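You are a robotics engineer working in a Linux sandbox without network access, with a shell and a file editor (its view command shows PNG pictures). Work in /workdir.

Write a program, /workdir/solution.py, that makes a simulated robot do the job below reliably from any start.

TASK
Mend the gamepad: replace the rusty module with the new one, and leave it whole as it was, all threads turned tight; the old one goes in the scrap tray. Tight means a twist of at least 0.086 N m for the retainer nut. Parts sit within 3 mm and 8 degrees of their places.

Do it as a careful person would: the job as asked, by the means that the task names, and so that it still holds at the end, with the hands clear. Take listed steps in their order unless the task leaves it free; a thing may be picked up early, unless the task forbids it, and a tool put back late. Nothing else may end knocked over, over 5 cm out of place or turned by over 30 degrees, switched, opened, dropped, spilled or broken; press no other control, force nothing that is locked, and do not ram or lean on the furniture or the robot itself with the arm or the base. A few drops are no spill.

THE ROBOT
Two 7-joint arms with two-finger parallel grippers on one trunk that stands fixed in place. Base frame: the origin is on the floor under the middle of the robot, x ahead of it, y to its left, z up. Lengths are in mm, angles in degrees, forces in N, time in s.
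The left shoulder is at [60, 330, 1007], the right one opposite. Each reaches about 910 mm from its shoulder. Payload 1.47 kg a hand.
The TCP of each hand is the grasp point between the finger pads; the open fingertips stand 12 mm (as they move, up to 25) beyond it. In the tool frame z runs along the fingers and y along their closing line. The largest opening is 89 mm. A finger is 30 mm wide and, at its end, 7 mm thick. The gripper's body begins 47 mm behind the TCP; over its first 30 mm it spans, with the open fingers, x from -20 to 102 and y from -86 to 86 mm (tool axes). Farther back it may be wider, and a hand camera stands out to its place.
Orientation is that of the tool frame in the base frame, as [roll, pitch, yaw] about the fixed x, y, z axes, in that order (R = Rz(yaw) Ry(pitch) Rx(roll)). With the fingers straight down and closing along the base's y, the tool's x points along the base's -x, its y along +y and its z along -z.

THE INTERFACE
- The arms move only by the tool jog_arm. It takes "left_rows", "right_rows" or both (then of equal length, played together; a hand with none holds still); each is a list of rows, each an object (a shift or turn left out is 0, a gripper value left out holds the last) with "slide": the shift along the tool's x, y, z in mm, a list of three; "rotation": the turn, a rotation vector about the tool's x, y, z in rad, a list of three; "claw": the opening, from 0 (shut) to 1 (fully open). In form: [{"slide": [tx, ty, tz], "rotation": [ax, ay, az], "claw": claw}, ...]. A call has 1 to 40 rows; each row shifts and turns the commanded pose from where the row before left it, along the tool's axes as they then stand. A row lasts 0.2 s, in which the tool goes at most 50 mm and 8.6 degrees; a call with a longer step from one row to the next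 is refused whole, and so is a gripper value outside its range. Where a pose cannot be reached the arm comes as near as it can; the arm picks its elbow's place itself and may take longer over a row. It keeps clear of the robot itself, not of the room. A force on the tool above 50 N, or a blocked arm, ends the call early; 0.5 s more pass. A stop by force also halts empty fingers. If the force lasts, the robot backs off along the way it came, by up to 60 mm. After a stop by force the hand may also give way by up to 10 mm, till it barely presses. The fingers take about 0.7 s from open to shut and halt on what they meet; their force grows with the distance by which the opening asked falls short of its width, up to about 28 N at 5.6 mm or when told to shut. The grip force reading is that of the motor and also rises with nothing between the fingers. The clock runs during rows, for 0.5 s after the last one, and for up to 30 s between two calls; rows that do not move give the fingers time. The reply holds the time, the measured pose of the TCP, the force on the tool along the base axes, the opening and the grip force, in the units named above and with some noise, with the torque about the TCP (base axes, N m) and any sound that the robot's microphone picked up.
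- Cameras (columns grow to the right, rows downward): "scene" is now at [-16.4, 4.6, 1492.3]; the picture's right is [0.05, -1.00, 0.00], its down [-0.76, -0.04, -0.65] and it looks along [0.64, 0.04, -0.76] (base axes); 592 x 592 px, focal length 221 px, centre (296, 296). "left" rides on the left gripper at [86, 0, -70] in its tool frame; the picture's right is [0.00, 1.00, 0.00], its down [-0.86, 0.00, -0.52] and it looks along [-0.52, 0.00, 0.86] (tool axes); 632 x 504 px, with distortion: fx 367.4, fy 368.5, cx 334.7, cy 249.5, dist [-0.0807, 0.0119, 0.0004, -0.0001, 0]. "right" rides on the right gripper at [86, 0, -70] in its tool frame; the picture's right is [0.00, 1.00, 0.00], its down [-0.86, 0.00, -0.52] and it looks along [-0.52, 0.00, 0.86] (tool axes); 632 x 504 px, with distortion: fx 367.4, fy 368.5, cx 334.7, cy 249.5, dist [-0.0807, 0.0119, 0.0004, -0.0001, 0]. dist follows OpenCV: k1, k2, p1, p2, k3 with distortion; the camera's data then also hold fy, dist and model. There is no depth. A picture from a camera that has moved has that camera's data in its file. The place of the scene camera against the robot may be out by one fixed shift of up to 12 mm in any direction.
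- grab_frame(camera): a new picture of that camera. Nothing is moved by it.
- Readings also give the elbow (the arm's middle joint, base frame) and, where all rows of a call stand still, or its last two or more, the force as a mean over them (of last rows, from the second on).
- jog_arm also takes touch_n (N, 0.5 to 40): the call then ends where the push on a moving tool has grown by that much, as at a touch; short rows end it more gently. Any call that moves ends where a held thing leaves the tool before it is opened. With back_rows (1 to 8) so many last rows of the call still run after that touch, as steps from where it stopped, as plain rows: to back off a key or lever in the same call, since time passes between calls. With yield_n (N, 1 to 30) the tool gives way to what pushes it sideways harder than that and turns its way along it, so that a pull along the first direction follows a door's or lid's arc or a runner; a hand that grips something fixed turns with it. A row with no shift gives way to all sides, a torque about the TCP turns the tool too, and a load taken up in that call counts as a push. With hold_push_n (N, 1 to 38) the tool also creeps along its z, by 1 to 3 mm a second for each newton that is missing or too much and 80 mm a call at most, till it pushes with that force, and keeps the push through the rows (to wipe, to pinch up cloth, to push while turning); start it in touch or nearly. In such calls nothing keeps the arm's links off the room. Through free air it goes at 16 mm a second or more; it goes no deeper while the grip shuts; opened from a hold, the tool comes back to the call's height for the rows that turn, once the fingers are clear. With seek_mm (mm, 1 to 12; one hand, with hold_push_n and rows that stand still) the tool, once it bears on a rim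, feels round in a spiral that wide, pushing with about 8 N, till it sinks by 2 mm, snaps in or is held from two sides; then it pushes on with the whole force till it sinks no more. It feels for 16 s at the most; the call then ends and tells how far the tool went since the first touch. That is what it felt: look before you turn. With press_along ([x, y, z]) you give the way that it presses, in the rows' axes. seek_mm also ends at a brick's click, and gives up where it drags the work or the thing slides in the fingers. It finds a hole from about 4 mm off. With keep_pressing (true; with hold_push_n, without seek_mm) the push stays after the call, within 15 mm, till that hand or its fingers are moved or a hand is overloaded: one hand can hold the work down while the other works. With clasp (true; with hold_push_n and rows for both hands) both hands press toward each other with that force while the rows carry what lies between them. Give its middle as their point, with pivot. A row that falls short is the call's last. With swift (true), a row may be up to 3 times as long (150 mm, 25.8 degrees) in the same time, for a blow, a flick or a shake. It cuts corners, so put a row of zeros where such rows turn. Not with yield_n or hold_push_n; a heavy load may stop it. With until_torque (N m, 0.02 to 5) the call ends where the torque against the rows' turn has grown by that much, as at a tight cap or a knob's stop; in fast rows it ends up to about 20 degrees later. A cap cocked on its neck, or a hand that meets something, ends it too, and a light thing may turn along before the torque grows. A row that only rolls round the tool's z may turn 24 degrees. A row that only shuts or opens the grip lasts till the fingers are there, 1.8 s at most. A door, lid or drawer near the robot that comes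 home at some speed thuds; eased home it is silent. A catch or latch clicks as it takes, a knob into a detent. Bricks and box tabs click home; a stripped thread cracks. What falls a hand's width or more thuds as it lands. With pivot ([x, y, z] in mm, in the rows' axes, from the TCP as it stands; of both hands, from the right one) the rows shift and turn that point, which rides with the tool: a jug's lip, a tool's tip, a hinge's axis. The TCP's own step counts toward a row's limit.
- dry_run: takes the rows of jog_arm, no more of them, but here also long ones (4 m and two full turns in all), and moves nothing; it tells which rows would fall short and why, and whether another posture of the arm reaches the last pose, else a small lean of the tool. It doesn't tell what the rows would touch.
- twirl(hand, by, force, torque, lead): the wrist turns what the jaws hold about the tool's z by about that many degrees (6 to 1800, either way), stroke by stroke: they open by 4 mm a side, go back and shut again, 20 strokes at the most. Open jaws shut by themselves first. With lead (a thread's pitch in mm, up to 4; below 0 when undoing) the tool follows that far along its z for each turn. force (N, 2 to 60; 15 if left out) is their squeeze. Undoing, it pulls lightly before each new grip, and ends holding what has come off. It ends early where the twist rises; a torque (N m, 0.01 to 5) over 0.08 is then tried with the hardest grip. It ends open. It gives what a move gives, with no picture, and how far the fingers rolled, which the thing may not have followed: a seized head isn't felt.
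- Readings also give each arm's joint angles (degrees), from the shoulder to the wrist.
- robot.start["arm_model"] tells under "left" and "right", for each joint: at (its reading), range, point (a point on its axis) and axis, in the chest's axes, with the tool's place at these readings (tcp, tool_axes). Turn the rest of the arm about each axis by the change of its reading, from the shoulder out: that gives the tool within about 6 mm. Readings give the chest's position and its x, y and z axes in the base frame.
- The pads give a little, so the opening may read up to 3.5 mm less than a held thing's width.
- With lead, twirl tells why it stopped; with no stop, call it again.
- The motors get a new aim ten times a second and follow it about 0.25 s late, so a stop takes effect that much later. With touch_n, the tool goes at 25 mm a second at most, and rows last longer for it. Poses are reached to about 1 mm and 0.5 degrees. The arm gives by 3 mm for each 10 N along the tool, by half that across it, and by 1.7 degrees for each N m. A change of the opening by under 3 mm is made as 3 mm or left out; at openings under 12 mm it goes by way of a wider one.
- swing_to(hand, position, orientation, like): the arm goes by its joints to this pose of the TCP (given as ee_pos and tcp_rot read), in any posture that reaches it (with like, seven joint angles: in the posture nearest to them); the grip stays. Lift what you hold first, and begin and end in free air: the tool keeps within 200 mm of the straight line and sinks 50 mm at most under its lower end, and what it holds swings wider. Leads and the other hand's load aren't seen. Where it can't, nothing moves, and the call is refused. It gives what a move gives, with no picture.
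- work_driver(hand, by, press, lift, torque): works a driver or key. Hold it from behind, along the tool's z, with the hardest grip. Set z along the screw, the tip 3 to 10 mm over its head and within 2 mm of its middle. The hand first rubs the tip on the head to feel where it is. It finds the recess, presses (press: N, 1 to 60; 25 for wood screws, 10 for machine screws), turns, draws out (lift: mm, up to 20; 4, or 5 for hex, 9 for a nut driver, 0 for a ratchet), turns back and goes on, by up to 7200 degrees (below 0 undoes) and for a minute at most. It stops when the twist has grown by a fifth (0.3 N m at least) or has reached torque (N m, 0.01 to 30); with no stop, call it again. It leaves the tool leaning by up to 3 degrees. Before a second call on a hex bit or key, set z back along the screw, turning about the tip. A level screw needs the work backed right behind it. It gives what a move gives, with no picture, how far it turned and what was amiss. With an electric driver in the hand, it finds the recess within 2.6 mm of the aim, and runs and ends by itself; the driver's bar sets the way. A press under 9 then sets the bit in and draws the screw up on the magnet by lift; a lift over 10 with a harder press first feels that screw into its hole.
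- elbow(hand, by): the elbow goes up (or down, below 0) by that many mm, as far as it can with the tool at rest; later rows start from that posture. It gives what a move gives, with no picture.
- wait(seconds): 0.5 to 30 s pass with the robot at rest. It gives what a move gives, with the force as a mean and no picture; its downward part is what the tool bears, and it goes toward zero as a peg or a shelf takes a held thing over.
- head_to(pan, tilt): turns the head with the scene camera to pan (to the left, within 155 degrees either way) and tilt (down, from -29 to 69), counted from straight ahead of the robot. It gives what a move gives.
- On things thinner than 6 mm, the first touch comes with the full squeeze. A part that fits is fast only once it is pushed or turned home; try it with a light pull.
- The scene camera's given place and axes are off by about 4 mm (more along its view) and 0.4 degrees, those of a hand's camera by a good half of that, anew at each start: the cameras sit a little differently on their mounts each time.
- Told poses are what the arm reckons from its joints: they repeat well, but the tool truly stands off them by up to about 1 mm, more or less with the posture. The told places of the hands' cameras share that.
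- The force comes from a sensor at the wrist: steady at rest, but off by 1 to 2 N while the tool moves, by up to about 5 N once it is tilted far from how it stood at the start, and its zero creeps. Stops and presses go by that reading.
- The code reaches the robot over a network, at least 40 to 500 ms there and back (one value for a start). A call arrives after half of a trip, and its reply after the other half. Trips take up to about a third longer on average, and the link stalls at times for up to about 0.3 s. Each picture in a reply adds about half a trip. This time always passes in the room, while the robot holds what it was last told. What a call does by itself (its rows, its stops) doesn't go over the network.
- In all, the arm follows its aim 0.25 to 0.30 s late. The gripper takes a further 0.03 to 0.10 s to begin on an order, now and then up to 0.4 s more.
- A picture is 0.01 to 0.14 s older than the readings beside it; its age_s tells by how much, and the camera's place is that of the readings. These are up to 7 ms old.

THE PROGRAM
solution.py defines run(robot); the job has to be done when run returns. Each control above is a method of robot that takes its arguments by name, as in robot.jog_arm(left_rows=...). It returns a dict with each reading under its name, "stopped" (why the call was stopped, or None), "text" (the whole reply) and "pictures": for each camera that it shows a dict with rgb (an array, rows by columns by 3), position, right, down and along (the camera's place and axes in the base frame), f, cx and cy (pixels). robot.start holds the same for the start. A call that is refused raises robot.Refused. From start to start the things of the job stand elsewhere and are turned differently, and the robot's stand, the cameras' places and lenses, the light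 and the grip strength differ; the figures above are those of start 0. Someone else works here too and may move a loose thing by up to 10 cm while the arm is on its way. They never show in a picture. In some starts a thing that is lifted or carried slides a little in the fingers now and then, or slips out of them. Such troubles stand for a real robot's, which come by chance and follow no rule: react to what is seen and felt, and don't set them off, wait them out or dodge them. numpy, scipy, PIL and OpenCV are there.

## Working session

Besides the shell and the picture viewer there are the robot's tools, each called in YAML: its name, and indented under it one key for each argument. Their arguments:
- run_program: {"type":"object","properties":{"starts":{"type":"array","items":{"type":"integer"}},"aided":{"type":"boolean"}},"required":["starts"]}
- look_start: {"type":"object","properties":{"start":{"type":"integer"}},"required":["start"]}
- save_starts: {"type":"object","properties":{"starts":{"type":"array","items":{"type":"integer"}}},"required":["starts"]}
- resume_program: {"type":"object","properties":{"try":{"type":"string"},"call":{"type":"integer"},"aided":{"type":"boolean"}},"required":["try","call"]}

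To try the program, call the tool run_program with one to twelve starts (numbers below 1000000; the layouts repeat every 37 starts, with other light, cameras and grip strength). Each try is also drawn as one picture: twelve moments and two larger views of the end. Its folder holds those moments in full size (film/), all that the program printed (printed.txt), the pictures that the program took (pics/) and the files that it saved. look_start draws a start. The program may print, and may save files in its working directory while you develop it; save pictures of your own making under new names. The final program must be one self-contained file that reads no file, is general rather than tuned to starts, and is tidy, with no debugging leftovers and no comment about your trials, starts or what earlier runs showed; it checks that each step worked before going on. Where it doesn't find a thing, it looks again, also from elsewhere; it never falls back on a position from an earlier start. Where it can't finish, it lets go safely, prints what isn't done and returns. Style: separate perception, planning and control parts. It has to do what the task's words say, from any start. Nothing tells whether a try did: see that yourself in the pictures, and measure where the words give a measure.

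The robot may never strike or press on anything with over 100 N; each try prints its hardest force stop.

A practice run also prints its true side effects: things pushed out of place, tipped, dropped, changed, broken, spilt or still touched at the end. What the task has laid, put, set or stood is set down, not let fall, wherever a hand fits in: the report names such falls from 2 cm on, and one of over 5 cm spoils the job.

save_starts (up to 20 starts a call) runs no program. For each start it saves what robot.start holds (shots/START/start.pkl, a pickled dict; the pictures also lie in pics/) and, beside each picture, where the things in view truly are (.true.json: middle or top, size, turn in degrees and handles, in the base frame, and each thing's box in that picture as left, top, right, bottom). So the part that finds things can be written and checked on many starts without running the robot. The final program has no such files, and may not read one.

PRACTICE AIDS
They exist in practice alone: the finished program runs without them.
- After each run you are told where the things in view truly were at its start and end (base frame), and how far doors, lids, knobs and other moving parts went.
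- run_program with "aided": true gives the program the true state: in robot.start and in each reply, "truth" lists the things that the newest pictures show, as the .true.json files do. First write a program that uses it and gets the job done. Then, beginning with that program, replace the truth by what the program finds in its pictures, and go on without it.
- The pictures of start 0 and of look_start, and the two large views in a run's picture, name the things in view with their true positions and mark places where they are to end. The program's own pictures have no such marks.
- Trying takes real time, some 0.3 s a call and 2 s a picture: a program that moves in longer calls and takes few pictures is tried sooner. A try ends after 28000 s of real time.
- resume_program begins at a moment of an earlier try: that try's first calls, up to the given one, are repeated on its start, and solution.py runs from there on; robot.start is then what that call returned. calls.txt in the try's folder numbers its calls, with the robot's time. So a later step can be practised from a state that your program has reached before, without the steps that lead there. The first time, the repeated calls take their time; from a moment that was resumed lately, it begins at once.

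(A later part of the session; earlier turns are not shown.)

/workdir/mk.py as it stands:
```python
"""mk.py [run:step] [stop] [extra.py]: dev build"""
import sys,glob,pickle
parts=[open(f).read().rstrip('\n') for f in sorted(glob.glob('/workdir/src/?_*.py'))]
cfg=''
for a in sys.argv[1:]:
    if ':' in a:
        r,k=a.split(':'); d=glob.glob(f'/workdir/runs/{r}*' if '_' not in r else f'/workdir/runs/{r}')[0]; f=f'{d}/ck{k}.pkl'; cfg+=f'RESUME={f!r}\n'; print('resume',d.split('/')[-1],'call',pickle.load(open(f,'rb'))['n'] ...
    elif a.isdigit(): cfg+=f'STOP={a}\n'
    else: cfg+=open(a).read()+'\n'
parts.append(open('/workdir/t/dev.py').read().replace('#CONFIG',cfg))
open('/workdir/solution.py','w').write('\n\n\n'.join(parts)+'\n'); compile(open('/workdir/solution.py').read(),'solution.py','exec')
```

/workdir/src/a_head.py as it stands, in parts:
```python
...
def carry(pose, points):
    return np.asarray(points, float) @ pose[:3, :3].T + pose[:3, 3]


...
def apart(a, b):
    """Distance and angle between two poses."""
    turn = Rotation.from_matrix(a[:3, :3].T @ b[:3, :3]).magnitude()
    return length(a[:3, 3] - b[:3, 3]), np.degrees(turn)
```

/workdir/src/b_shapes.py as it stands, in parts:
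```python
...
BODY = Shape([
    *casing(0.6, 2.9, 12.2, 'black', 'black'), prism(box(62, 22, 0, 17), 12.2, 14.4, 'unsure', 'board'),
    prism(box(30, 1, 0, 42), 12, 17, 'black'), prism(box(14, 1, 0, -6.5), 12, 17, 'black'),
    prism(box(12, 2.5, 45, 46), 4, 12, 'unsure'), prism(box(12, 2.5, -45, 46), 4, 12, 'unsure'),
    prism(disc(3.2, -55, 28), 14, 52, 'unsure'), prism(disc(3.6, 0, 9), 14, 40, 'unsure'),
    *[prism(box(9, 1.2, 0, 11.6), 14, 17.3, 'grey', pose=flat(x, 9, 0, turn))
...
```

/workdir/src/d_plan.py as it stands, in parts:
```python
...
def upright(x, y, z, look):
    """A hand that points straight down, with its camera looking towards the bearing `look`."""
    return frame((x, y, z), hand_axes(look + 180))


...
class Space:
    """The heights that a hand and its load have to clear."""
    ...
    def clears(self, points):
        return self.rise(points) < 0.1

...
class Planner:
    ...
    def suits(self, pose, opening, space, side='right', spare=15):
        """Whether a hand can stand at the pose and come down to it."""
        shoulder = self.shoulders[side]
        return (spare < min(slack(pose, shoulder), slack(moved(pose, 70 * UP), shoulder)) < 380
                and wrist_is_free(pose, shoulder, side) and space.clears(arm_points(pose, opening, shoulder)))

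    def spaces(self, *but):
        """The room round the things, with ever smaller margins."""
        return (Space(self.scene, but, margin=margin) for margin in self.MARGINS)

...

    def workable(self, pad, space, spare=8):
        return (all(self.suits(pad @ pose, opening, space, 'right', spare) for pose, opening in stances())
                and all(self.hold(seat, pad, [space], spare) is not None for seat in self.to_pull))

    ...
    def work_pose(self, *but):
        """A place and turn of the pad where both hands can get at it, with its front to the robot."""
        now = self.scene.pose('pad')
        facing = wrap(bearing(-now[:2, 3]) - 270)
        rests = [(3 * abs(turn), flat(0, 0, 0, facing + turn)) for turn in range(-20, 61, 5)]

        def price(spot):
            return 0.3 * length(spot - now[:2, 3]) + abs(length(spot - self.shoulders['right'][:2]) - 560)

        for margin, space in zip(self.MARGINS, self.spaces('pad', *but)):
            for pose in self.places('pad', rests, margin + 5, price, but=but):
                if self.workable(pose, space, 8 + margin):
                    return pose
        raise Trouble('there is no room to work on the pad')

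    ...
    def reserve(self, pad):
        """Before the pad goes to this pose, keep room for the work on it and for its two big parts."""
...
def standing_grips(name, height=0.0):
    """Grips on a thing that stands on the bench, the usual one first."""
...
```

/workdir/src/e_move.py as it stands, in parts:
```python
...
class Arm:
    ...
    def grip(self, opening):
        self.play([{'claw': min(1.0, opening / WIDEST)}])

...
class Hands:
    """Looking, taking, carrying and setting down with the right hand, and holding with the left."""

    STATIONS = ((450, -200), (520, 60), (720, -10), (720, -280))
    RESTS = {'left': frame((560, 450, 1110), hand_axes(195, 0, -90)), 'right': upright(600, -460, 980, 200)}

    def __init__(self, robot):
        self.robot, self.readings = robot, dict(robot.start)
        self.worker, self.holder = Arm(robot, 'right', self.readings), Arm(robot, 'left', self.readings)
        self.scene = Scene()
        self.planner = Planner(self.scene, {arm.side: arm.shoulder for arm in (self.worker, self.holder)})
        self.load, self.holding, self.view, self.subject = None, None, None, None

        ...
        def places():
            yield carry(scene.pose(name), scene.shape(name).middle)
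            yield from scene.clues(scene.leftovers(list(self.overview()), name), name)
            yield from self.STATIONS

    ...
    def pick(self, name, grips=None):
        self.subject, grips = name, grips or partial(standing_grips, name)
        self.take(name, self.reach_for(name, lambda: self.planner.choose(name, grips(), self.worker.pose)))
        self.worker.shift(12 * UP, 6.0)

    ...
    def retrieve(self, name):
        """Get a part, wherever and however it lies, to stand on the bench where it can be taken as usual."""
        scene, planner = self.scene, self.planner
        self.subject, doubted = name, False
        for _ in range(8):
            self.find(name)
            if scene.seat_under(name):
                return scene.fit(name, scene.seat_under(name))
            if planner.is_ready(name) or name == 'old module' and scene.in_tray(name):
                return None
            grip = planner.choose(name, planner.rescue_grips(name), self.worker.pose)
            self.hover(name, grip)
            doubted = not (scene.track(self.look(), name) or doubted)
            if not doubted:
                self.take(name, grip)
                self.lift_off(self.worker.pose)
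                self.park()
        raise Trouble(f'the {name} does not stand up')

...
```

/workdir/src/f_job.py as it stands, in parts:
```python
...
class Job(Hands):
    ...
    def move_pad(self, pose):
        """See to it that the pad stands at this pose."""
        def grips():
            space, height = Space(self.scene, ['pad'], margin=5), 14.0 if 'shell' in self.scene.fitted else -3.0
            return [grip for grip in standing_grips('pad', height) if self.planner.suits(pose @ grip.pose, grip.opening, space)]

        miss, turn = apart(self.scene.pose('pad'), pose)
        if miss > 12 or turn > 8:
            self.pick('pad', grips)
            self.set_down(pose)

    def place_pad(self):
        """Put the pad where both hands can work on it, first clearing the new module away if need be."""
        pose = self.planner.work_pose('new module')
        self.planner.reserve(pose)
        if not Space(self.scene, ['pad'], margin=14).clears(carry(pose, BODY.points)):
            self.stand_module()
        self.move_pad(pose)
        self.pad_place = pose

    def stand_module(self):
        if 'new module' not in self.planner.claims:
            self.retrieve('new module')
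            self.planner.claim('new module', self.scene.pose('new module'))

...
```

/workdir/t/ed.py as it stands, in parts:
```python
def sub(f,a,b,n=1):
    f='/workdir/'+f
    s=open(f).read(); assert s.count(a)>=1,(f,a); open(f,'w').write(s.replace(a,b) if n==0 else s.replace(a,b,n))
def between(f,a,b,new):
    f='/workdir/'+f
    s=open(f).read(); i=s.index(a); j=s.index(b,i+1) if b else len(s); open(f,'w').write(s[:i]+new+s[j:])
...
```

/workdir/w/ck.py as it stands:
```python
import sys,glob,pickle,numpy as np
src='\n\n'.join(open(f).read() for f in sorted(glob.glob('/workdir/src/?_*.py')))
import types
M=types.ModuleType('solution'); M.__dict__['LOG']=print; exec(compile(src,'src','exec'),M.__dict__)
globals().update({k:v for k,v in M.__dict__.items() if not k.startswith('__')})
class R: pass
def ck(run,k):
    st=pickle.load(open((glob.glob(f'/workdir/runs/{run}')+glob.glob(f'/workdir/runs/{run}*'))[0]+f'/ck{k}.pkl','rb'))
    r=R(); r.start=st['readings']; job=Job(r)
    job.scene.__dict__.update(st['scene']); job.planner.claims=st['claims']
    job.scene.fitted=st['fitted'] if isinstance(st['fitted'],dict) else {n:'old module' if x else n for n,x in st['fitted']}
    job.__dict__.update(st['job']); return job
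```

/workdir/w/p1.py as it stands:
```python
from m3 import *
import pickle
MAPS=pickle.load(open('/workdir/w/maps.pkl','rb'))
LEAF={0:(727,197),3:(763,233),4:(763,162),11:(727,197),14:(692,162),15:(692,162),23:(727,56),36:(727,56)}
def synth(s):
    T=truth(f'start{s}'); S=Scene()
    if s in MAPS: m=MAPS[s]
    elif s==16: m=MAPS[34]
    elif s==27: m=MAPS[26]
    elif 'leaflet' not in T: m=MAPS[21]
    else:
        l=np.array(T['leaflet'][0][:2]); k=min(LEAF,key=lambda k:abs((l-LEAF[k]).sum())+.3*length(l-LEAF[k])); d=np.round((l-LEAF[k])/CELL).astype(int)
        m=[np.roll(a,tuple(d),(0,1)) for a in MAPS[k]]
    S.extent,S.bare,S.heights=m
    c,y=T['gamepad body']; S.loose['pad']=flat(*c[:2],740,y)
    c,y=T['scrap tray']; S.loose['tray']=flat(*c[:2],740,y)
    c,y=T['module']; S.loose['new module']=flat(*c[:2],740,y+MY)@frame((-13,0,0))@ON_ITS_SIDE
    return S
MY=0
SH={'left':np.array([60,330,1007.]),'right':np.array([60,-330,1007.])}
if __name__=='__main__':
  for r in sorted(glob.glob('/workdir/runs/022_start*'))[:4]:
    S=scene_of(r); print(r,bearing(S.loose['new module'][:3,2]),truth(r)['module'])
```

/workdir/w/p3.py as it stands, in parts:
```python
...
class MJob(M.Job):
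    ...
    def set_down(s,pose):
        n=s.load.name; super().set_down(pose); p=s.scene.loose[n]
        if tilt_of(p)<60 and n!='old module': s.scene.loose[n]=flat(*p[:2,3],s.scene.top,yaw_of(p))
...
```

View /workdir/v/a.png

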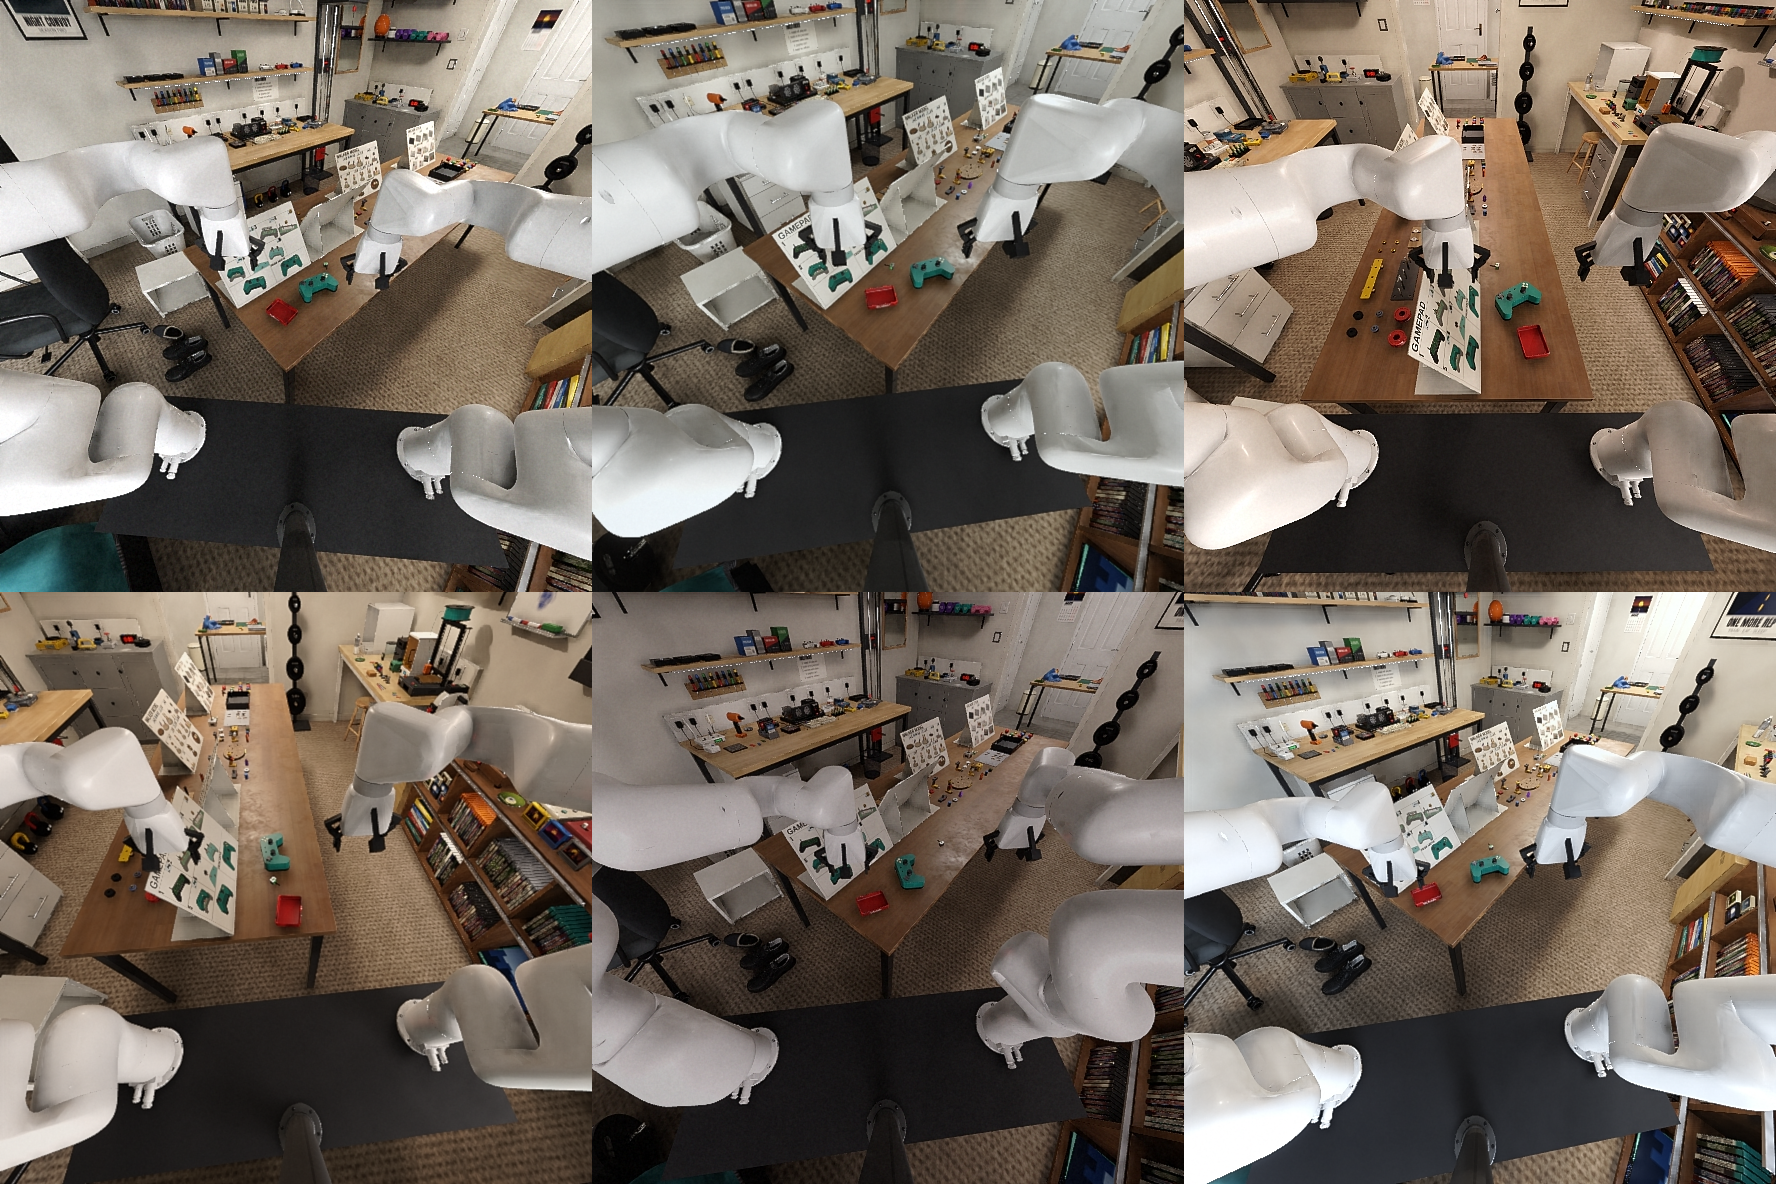

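```bash
cd /workdir && PYTHONPATH=t python3 - <<'EOF'
from ed import *
sub(E,"'right': upright(600, -460, 980, 200)","'right': upright(500, -620, 980, 180)")
sub(D,'''        for margin, space in zip(self.MARGINS, self.spaces('pad', *but)):
            for pose in self.places('pad', rests, margin + 5, price, but=but):
                if self.workable(pose, space, 8 + margin):
                    return pose
''','''        for margin, space in zip(self.MARGINS, self.spaces('pad', *but)):
            for pose in self.places('pad', rests, margin + 5, price, but=but):
                if self.workable(pose, space, 8 + margin) and self.pad_grips(space, now, pose):
                    return pose
''')
sub(D,'''    def workable(self, pad''','''    def pad_grips(self, space, *poses):
        """The grips on the pad that suit at all these poses of it."""
        return [grip for grip in standing_grips('pad', 14.0 if 'shell' in self.scene.fitted else -3.0)
                if all(self.suits(pose @ grip.pose, grip.opening, space) for pose in poses)]

    def workable(self, pad''')
between(F,'''        def grips():
            space, height''','''    def place_pad(self):''','''        miss, turn = apart(self.scene.pose('pad'), pose)
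        if miss > 12 or turn > 8:
            self.pick('pad', lambda: self.planner.pad_grips(Space(self.scene, ['pad'], margin=2), pose))
            self.set_down(pose)

''')
EOF
cat t/ed.py; sed -n '/def move_pad/,/def stand_module/p' src/f_job.py
```

```text
def sub(f,a,b,n=1):
    f='/workdir/'+f
    s=open(f).read(); assert s.count(a)>=1,(f,a); open(f,'w').write(s.replace(a,b) if n==0 else s.replace(a,b,n))
def between(f,a,b,new):
    f='/workdir/'+f
    s=open(f).read(); i=s.index(a); j=s.index(b,i+1) if b else len(s); open(f,'w').write(s[:i]+new+s[j:])
B,C,D,E,F='src/b_shapes.py','src/c_see.py','src/d_plan.py','src/e_move.py','src/f_job.py'
    def move_pad(self, pose):
        """See to it that the pad stands at this pose."""
        miss, turn = apart(self.scene.pose('pad'), pose)
        if miss > 12 or turn > 8:
            self.pick('pad', lambda: self.planner.pad_grips(Space(self.scene, ['pad'], margin=2), pose))
            self.set_down(pose)

    def place_pad(self):
        """Put the pad where both hands can work on it, first clearing the new module away if need be."""
        pose = self.planner.work_pose('new module')
        self.planner.reserve(pose)
        if not Space(self.scene, ['pad'], margin=14).clears(carry(pose, BODY.points)):
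            self.stand_module()
        self.move_pad(pose)
        self.pad_place = pose

    def stand_module(self):
```

```bash
cd /workdir && PYTHONPATH=t python3 - <<'EOF'
from ed import *
between(D,'''    def pad_grips(self''','''    def workable(self, pad''','''    def pad_grips(self, *poses, but=()):
        """The grips on the pad that suit at all these poses of it."""
        space = Space(self.scene, ['pad', *but], margin=3)
        return [grip for grip in standing_grips('pad', 14.0 if 'shell' in self.scene.fitted else -3.0)
                if all(self.suits(pose @ grip.pose, grip.opening, space, spare=5) for pose in poses)]

''')
sub(D,"self.pad_grips(space, now, pose)","self.pad_grips(now, pose, but=but)")
sub(F,"lambda: self.planner.pad_grips(Space(self.scene, ['pad'], margin=2), pose))","partial(self.planner.pad_grips, pose))")
sub(F,'''        pose = self.planner.work_pose('new module')
        self.planner.reserve(pose)
        if not Space(self.scene, ['pad'], margin=14).clears(carry(pose, BODY.points)):
            self.stand_module()
''','''        scene, planner = self.scene, self.planner
        pose = planner.work_pose('new module')
        planner.reserve(pose)
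        if not (Space(scene, ['pad'], margin=14).clears(carry(pose, BODY.points)) and planner.pad_grips(scene.pose('pad'), pose)):
            self.stand_module()
''')
EOF
cd w; (timeout 560 python3 p3.py $(seq 0 17) > o1.txt 2>&1 &) ; timeout 560 python3 p3.py $(seq 18 36) > o2.txt 2>&1; while pgrep -f p3.py >/dev/null; do sleep 3; done; cat o1.txt o2.txt | sed "s/'//g; s/z (980, 19, right)//"
```

```text
0 rows 1250 slack (29, 16, right) gap (201, 6, right)  7s 
1 rows 1310 slack (18, 11, right) gap (193, 6, right)  9s 
2 rows 1246 slack (45, 17, right) gap (226, 6, right)  6s 
3 rows 1280 slack (27, 3, right) gap (201, 6, right)  6s 
4 rows 1182 slack (20, 11, right) gap (181, 11, right)  53s 
5 rows 1173 slack (23, 3, right) gap (203, 11, right)  5s 
6 rows 1279 slack (18, 3, right) gap (188, 6, right)  35s 
7 rows 1168 slack (24, 6, right) gap (185, 6, right)  42s 
8 rows 1318 slack (33, 6, right) gap (212, 6, right)  7s 
9 rows 1231 slack (36, 3, right) gap (212, 6, right)  6s 
10 rows 1315 slack (47, 3, right) gap (209, 6, right)  6s 
11 rows 1317 slack (27, 11, right) gap (205, 6, right)  6s 
12 rows 1195 slack (30, 3, right) gap (198, 6, right)  4s 
13 rows 1321 slack (8, 3, right) gap (207, 11, right)  6s 
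14 rows 1237 slack (12, 19, right) gap (212, 6, right)  5s 
15 rows 1264 slack (51, 8, left) gap (200, 6, right)  5s 
16 rows 1256 slack (31, 15, right) gap (177, 6, right)  33s 
17 rows 1263 slack (27, 11, right) gap (206, 6, right)  5s 
18 rows 1296 slack (27, 16, right) gap (198, 6, right)  6s 
19 rows 1319 slack (20, 11, right) gap (197, 6, right)  6s 
20 rows 1333 slack (27, 16, right) gap (196, 6, right)  7s 
21 rows 1199 slack (17, 3, right) gap (183, 6, right)  22s 
22 rows 1196 slack (-4, 3, right) gap (200, 6, right)  5s 
23 rows 1342 slack (30, 6, right) gap (219, 6, right)  5s 
24 rows 1340 slack (23, 16, right) gap (181, 6, right)  24s 
25 rows 1296 slack (55, 0, right) gap (214, 11, right)  5s 
26 rows 1284 slack (32, 7, right) gap (178, 6, right)  25s 
27 rows 1197 slack (34, 11, right) gap (199, 6, right)  5s 
28 rows 1287 slack (35, 16, right) gap (204, 11, right)  6s 
29 rows 1288 slack (31, 16, right) gap (197, 6, right)  6s 
30 rows 1226 slack (38, 3, right) gap (211, 11, right)  5s 
31 rows 1308 slack (22, 3, right) gap (213, 6, right)  6s 
32 rows 1324 slack (21, 16, right) gap (187, 6, right)  20s 
33 rows 1282 slack (24, 16, right) gap (203, 6, right)  6s 
34 rows 1183 slack (17, 3, right) gap (197, 6, right)  15s 
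35 rows 1304 slack (20, 19, right) gap (190, 6, right)  12s 
36 rows 1275 slack (31, 3, right) gap (221, 6, right)  6s 
```

```bash
cd /workdir && cp -r src src_bak_047 && python3 mk.py
```

```text
(no output)
```

run_program:
  starts: [16,26,27,34,4,7,21,24]
  aided: true

```text
start 16: the program ran to its end; ended at 904 s after 381 calls; force stops 0; side effects: none; picture: runs/048_start16/film.png
truly, at the start (base frame, mm): gamepad body middle [541.0, -127.0, 766.0], turned -59.0 degrees; module middle [734.0, -53.0, 750.0], turned 81.0 degrees; top shell middle [541.0, -127.0, 770.0], turned -59.0 degrees; direction cross middle [537.0, -66.0, 791.0], turned -59.0 degrees; thumb cap middle [533.0, -97.0, 795.0], turned -59.0 degrees; thumb cap middle [565.0, -148.0, 795.0], turned -59.0 degrees; scrap tray top [379.0, -163.0, 744.0], turned 9.0 degrees; leaflet middle [425.0, 104.0, 873.0], turned 0.0 degrees; scrap tray middle [379.0, -163.0, 751.0], turned 9.0 degrees; pulley sheave middle [395.0, 285.0, 749.0], turned 180.0 degrees; pulley sheave middle [490.0, 285.0, 749.0], turned 180.0 degrees; flanged bearing middle [433.0, 370.0, 748.0], turned 180.0 degrees; flanged bearing middle [495.0, 370.0, 748.0], turned 180.0 degrees
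truly, at the end (base frame, mm): gamepad body middle [598.0, -164.0, 766.0], turned -61.0 degrees; retainer bar middle [533.0, -187.0, 742.0], turned -41.0 degrees; module middle [558.0, -277.0, 760.0], turned -61.0 degrees; module middle [621.0, -186.0, 774.0], turned -61.0 degrees; retainer nut middle [515.0, -67.0, 745.0], turned -51.0 degrees; top shell middle [748.0, -147.0, 756.0], turned -103.0 degrees; direction cross middle [685.0, -138.0, 745.0], turned -83.0 degrees; thumb cap middle [661.0, -259.0, 748.0], turned -24.0 degrees; thumb cap middle [709.0, -259.0, 748.0], turned -63.0 degrees; rusty module middle [562.0, -159.0, 760.0], turned -102.0 degrees; scrap tray top [379.0, -163.0, 744.0], turned 9.0 degrees; scrap tray middle [379.0, -163.0, 751.0], turned 9.0 degrees; leaflet middle [425.0, 104.0, 873.0], turned 0.0 degrees; knurled nut middle [490.0, 445.0, 747.0], turned -180.0 degrees; cover plate middle [670.0, 440.0, 754.0], turned 180.0 degrees; flanged bearing middle [495.0, 370.0, 748.0], turned 180.0 degrees
Mishap: the old module does not stay put.
Mishap: the old module does not stay put.
Mishap: the old module does not stay put.
Mishap: the old module does not stay put.
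Mishap: the old module does not stay put.
Mishap: the load slipped out of the fingers.
FAILED step 11 scrap the rusty module Trouble('it went wrong again and again')

start 26: the program ran to its end; ended at 846 s after 366 calls; force stops 0; side effects: none; picture: runs/048_start26/film.png
truly, at the start (base frame, mm): gamepad body middle [693.0, 12.0, 766.0], turned 7.0 degrees; module middle [554.0, 15.0, 750.0], turned -136.0 degrees; top shell middle [693.0, 12.0, 770.0], turned 7.0 degrees; direction cross middle [634.0, 33.0, 791.0], turned 7.0 degrees; thumb cap middle [662.0, 17.0, 795.0], turned 7.0 degrees; thumb cap middle [721.0, 24.0, 795.0], turned 7.0 degrees; scrap tray top [432.0, -22.0, 744.0], turned -9.0 degrees; leaflet middle [575.0, 254.0, 873.0], turned 0.0 degrees; scrap tray middle [432.0, -22.0, 751.0], turned -9.0 degrees; pulley sheave middle [545.0, 435.0, 749.0], turned 180.0 degrees; flanged bearing middle [583.0, 520.0, 748.0], turned 180.0 degrees; flanged bearing middle [645.0, 520.0, 748.0], turned 180.0 degrees
truly, at the end (base frame, mm): gamepad body middle [526.0, -5.0, 766.0], turned -67.0 degrees; retainer bar middle [644.0, -68.0, 742.0], turned -66.0 degrees; module middle [571.0, -108.0, 760.0], turned 174.0 degrees; module middle [546.0, -29.0, 774.0], turned -67.0 degrees; top shell middle [701.0, 36.0, 756.0], turned 171.0 degrees; direction cross middle [588.0, 45.0, 745.0], turned -109.0 degrees; thumb cap middle [620.0, -123.0, 748.0], turned -30.0 degrees; rusty module middle [588.0, 93.0, 760.0], turned -67.0 degrees; scrap tray top [432.0, -22.0, 744.0], turned -9.0 degrees; leaflet middle [575.0, 254.0, 873.0], turned 0.0 degrees; scrap tray middle [432.0, -22.0, 751.0], turned -9.0 degrees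; pulley sheave middle [545.0, 435.0, 749.0], turned 180.0 degrees; flanged bearing middle [583.0, 520.0, 748.0], turned 180.0 degrees; flanged bearing middle [645.0, 520.0, 748.0], turned 180.0 degrees; knurled nut middle [570.0, 595.0, 747.0], turned -180.0 degrees; knurled nut middle [640.0, 595.0, 747.0], turned -180.0 degrees
Mishap: the old module does not stay put.
Mishap: the old module does not stay put.
Mishap: the old module does not stay put.
Mishap: the old module does not stay put.
Mishap: the old module does not stay put.
Mishap: the old module does not stay put.
FAILED step 11 scrap the rusty module Trouble('it went wrong again and again')

start 27: the program ran to its end; ended at 358 s after 199 calls; force stops 0; side effects: none; picture: runs/048_start27/film.png
truly, at the start (base frame, mm): gamepad body middle [681.0, -96.0, 766.0], turned -1.0 degrees; module middle [643.0, 21.0, 750.0], turned 170.0 degrees; top shell middle [681.0, -96.0, 770.0], turned -1.0 degrees; direction cross middle [627.0, -67.0, 791.0], turned -1.0 degrees; thumb cap middle [651.0, -87.0, 795.0], turned -1.0 degrees; thumb cap middle [711.0, -88.0, 795.0], turned -1.0 degrees; scrap tray top [537.0, 59.0, 744.0], turned -61.0 degrees; leaflet middle [575.0, 254.0, 873.0], turned 0.0 degrees; scrap tray middle [537.0, 59.0, 751.0], turned -61.0 degrees; pulley sheave middle [545.0, 435.0, 749.0], turned 180.0 degrees
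truly, at the end (base frame, mm): gamepad body middle [463.0, -44.0, 766.0], turned -78.0 degrees; retainer bar middle [471.0, -42.0, 770.0], turned -78.0 degrees; module middle [427.0, 84.0, 760.0], turned -179.0 degrees; top shell middle [693.0, 11.0, 756.0], turned -98.0 degrees; direction cross middle [628.0, -98.0, 745.0], turned -98.0 degrees; thumb cap middle [548.0, -116.0, 748.0], turned -159.0 degrees; thumb cap middle [612.0, -20.0, 748.0], turned -78.0 degrees; scrap tray top [537.0, 59.0, 744.0], turned -61.0 degrees; leaflet middle [575.0, 254.0, 873.0], turned 0.0 degrees; pulley sheave middle [545.0, 435.0, 749.0], turned 180.0 degrees; flanged bearing middle [583.0, 520.0, 748.0], turned 180.0 degrees
Mishap: the left hand did not get to its goal: out of reach.
Mishap: the left hand did not get to its goal: out of reach.
Mishap: the left hand did not get to its goal: out of reach.
Mishap: the left hand did not get to its goal: out of reach.
Mishap: the left hand did not get to its goal: out of reach.
Mishap: the left hand did not get to its goal: out of reach.
FAILED step 8 unscrew the nut Trouble('it went wrong again and again')

start 34: the program ran to its end; ended at 801 s after 360 calls; force stops 0; side effects: none; picture: runs/048_start34/film.png
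truly, at the start (base frame, mm): gamepad body middle [545.0, -138.0, 766.0], turned 2.0 degrees; module middle [709.0, -53.0, 750.0], turned -76.0 degrees; top shell middle [545.0, -138.0, 770.0], turned 2.0 degrees; direction cross middle [489.0, -112.0, 791.0], turned 2.0 degrees; thumb cap middle [515.0, -130.0, 795.0], turned 2.0 degrees; thumb cap middle [575.0, -128.0, 795.0], turned 2.0 degrees; scrap tray top [333.0, -101.0, 744.0], turned -29.0 degrees; leaflet middle [425.0, 104.0, 873.0], turned 0.0 degrees; pulley sheave middle [490.0, 285.0, 749.0], turned 180.0 degrees; scrap tray middle [333.0, -101.0, 751.0], turned -29.0 degrees; pulley sheave middle [395.0, 285.0, 749.0], turned 180.0 degrees; flanged bearing middle [433.0, 370.0, 748.0], turned 180.0 degrees; flanged bearing middle [495.0, 370.0, 748.0], turned 180.0 degrees; pulley wall plate middle [670.0, 305.0, 776.0], turned 180.0 degrees; leaflet middle [860.0, 106.0, 873.0], turned 180.0 degrees; knurled nut middle [490.0, 445.0, 747.0], turned -180.0 degrees
truly, at the end (base frame, mm): gamepad body middle [565.0, -182.0, 766.0], turned -72.0 degrees; retainer bar middle [500.0, -205.0, 742.0], turned -73.0 degrees; module middle [643.0, -268.0, 760.0], turned -108.0 degrees; module middle [582.0, -208.0, 774.0], turned -72.0 degrees; retainer nut middle [533.0, -68.0, 745.0], turned 170.0 degrees; top shell middle [804.0, -163.0, 756.0], turned 166.0 degrees; direction cross middle [740.0, -235.0, 745.0], turned -94.0 degrees; thumb cap middle [707.0, -260.0, 748.0], turned -75.0 degrees; thumb cap middle [692.0, -140.0, 748.0], turned -73.0 degrees; rusty module middle [645.0, -124.0, 760.0], turned -73.0 degrees; scrap tray top [333.0, -101.0, 744.0], turned -29.0 degrees; leaflet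 middle [425.0, 104.0, 873.0], turned 0.0 degrees; scrap tray middle [333.0, -101.0, 751.0], turned -29.0 degrees; leaflet middle [860.0, 106.0, 873.0], turned 180.0 degrees; knurled nut middle [490.0, 445.0, 747.0], turned -180.0 degrees; cover plate middle [670.0, 440.0, 754.0], turned 180.0 degrees
Mishap: the old module does not stay put.
Mishap: the old module does not stay put.
Mishap: the old module does not stay put.
Mishap: the old module does not stay put.
Mishap: the old module does not stay put.
Mishap: the old module does not stay put.
FAILED step 11 scrap the rusty module Trouble('it went wrong again and again')

start 4: the program ran to its end; ended at 847 s after 395 calls; force stops 0; side effects: none; picture: runs/048_start4/film.png
truly, at the start (base frame, mm): gamepad body middle [699.0, -158.0, 766.0], turned -127.0 degrees; module middle [653.0, -87.0, 750.0], turned -131.0 degrees; top shell middle [699.0, -158.0, 770.0], turned -127.0 degrees; direction cross middle [754.0, -130.0, 791.0], turned -127.0 degrees; thumb cap middle [724.0, -139.0, 795.0], turned -127.0 degrees; thumb cap middle [688.0, -187.0, 795.0], turned -127.0 degrees; scrap tray top [570.0, -2.0, 744.0], turned 176.0 degrees; scrap tray middle [570.0, -2.0, 751.0], turned 176.0 degrees; leaflet middle [763.0, 162.0, 873.0], turned -45.0 degrees
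truly, at the end (base frame, mm): gamepad body middle [681.0, -163.0, 766.0], turned -79.0 degrees; retainer bar middle [613.0, -170.0, 742.0], turned -27.0 degrees; module middle [482.0, -53.0, 760.0], turned -84.0 degrees; module middle [695.0, -191.0, 774.0], turned -79.0 degrees; top shell middle [788.0, -236.0, 756.0], turned -125.0 degrees; direction cross middle [557.0, -116.0, 745.0], turned -135.0 degrees; thumb cap middle [676.0, -292.0, 748.0], turned -84.0 degrees; rusty module middle [604.0, -219.0, 760.0], turned -59.0 degrees; scrap tray top [570.0, -2.0, 744.0], turned 176.0 degrees; scrap tray middle [570.0, -2.0, 751.0], turned 176.0 degrees; leaflet middle [763.0, 162.0, 873.0], turned -45.0 degrees
Mishap: the load slipped out of the fingers.
Mishap: the load slipped out of the fingers.
Mishap: the old module does not stay put.
Mishap: the old module does not stay put.
Mishap: the old module does not stay put.
Mishap: the old module does not stay put.
Mishap: the old module does not stay put.
Mishap: the old module does not stay put.
FAILED step 11 scrap the rusty module Trouble('it went wrong again and again')

start 7: the program ran to its end; ended at 844 s after 348 calls; force stops 0; side effects: none; picture: runs/048_start7/film.png
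truly, at the start (base frame, mm): gamepad body middle [664.0, -160.0, 766.0], turned -99.0 degrees; module middle [738.0, -16.0, 750.0], turned 170.0 degrees; top shell middle [664.0, -160.0, 770.0], turned -99.0 degrees; direction cross middle [700.0, -110.0, 791.0], turned -99.0 degrees; thumb cap middle [678.0, -132.0, 795.0], turned -99.0 degrees; thumb cap middle [668.0, -191.0, 795.0], turned -99.0 degrees; scrap tray top [579.0, -1.0, 744.0], turned -76.0 degrees; scrap tray middle [579.0, -1.0, 751.0], turned -76.0 degrees; leaflet middle [763.0, 162.0, 873.0], turned -45.0 degrees
truly, at the end (base frame, mm): gamepad body middle [654.0, -154.0, 766.0], turned -70.0 degrees; retainer bar middle [580.0, -162.0, 742.0], turned -50.0 degrees; module middle [484.0, -4.0, 760.0], turned -59.0 degrees; module middle [673.0, -180.0, 774.0], turned -70.0 degrees; retainer nut middle [492.0, -68.0, 745.0], turned -173.0 degrees; top shell middle [772.0, -203.0, 756.0], turned -114.0 degrees; direction cross middle [732.0, -171.0, 745.0], turned -114.0 degrees; thumb cap middle [700.0, -307.0, 748.0], turned -75.0 degrees; thumb cap middle [741.0, -330.0, 748.0], turned -73.0 degrees; rusty module middle [669.0, -267.0, 760.0], turned -70.0 degrees; scrap tray top [579.0, -1.0, 744.0], turned -76.0 degrees; scrap tray middle [579.0, -1.0, 751.0], turned -76.0 degrees; leaflet middle [1072.0, -144.0, 873.0], turned 135.0 degrees; leaflet middle [763.0, 162.0, 873.0], turned -45.0 degrees
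Mishap: no grip suits the old module.
Mishap: no grip suits the old module.
Mishap: no grip suits the old module.
Mishap: the fingers missed the old module.
Mishap: the old module does not stay put.
Mishap: no grip suits the old module.
FAILED step 11 scrap the rusty module Trouble('it went wrong again and again')

start 21: the program ran to its end; ended at 556 s after 285 calls; force stops 0; side effects: none; picture: runs/048_start21/film.png
truly, at the start (base frame, mm): gamepad body middle [668.0, 15.0, 766.0], turned -90.0 degrees; module middle [848.0, -215.0, 750.0], turned -138.0 degrees; top shell middle [668.0, 15.0, 770.0], turned -90.0 degrees; direction cross middle [696.0, 70.0, 791.0], turned -90.0 degrees; thumb cap middle [677.0, 45.0, 795.0], turned -90.0 degrees; thumb cap middle [678.0, -15.0, 795.0], turned -90.0 degrees; scrap tray top [609.0, 215.0, 744.0], turned -50.0 degrees; scrap tray middle [609.0, 215.0, 751.0], turned -50.0 degrees
truly, at the end (base frame, mm): gamepad body middle [580.0, 36.0, 766.0], turned -88.0 degrees; retainer bar middle [515.0, 44.0, 742.0], turned -48.0 degrees; module middle [613.0, -77.0, 760.0], turned -61.0 degrees; module middle [590.0, 6.0, 774.0], turned -88.0 degrees; top shell middle [709.0, 4.0, 756.0], turned -109.0 degrees; direction cross middle [724.0, -178.0, 745.0], turned -29.0 degrees; thumb cap middle [675.0, -109.0, 748.0], turned -94.0 degrees; thumb cap middle [708.0, -139.0, 748.0], turned -89.0 degrees; rusty module middle [652.0, -131.0, 760.0], turned -128.0 degrees; scrap tray top [609.0, 215.0, 744.0], turned -50.0 degrees; scrap tray middle [609.0, 215.0, 751.0], turned -50.0 degrees; leaflet middle [833.0, 232.0, 873.0], turned -45.0 degrees
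Mishap: the fingers missed the new module.
Mishap: the left hand did not get to its goal: out of reach.
Mishap: the left hand did not get to its goal: out of reach.
Mishap: the left hand did not get to its goal: out of reach.
Mishap: the left hand did not get to its goal: out of reach.
Mishap: the left hand did not get to its goal: out of reach.
Mishap: the left hand did not get to its goal: out of reach.
FAILED step 11 scrap the rusty module Trouble('it went wrong again and again')

start 24: the program ran to its end; ended at 886 s after 419 calls; force stops 0; side effects: none; picture: runs/048_start24/film.png
truly, at the start (base frame, mm): gamepad body middle [689.0, 47.0, 766.0], turned -103.0 degrees; module middle [804.0, -62.0, 750.0], turned -74.0 degrees; top shell middle [689.0, 47.0, 770.0], turned -103.0 degrees; direction cross middle [728.0, 94.0, 791.0], turned -103.0 degrees; thumb cap middle [704.0, 74.0, 795.0], turned -103.0 degrees; thumb cap middle [691.0, 16.0, 795.0], turned -103.0 degrees; scrap tray top [556.0, 237.0, 744.0], turned -41.0 degrees; scrap tray middle [556.0, 237.0, 751.0], turned -41.0 degrees
truly, at the end (base frame, mm): gamepad body middle [552.0, 65.0, 766.0], turned -82.0 degrees; retainer bar middle [444.0, 108.0, 742.0], turned -42.0 degrees; module middle [587.0, -42.0, 760.0], turned -54.0 degrees; module middle [565.0, 36.0, 774.0], turned -82.0 degrees; top shell middle [684.0, 44.0, 756.0], turned -103.0 degrees; direction cross middle [716.0, -140.0, 745.0], turned -83.0 degrees; thumb cap middle [644.0, -68.0, 748.0], turned -83.0 degrees; thumb cap middle [676.0, -100.0, 748.0], turned -83.0 degrees; rusty module middle [724.0, -189.0, 760.0], turned -82.0 degrees; scrap tray top [556.0, 237.0,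 744.0], turned -41.0 degrees; leaflet middle [798.0, 268.0, 873.0], turned -45.0 degrees; leaflet middle [1108.0, -38.0, 873.0], turned 135.0 degrees; scrap tray middle [556.0, 237.0, 751.0], turned -41.0 degrees
Mishap: the load slipped out of the fingers.
Mishap: the pad has been moved.
Mishap: the old module does not stay put.
Mishap: the old module does not stay put.
Mishap: the old module does not stay put.
Mishap: the old module does not stay put.
Mishap: the old module does not stay put.
Mishap: the old module does not stay put.
FAILED step 11 scrap the rusty module Trouble('it went wrong again and again')
```

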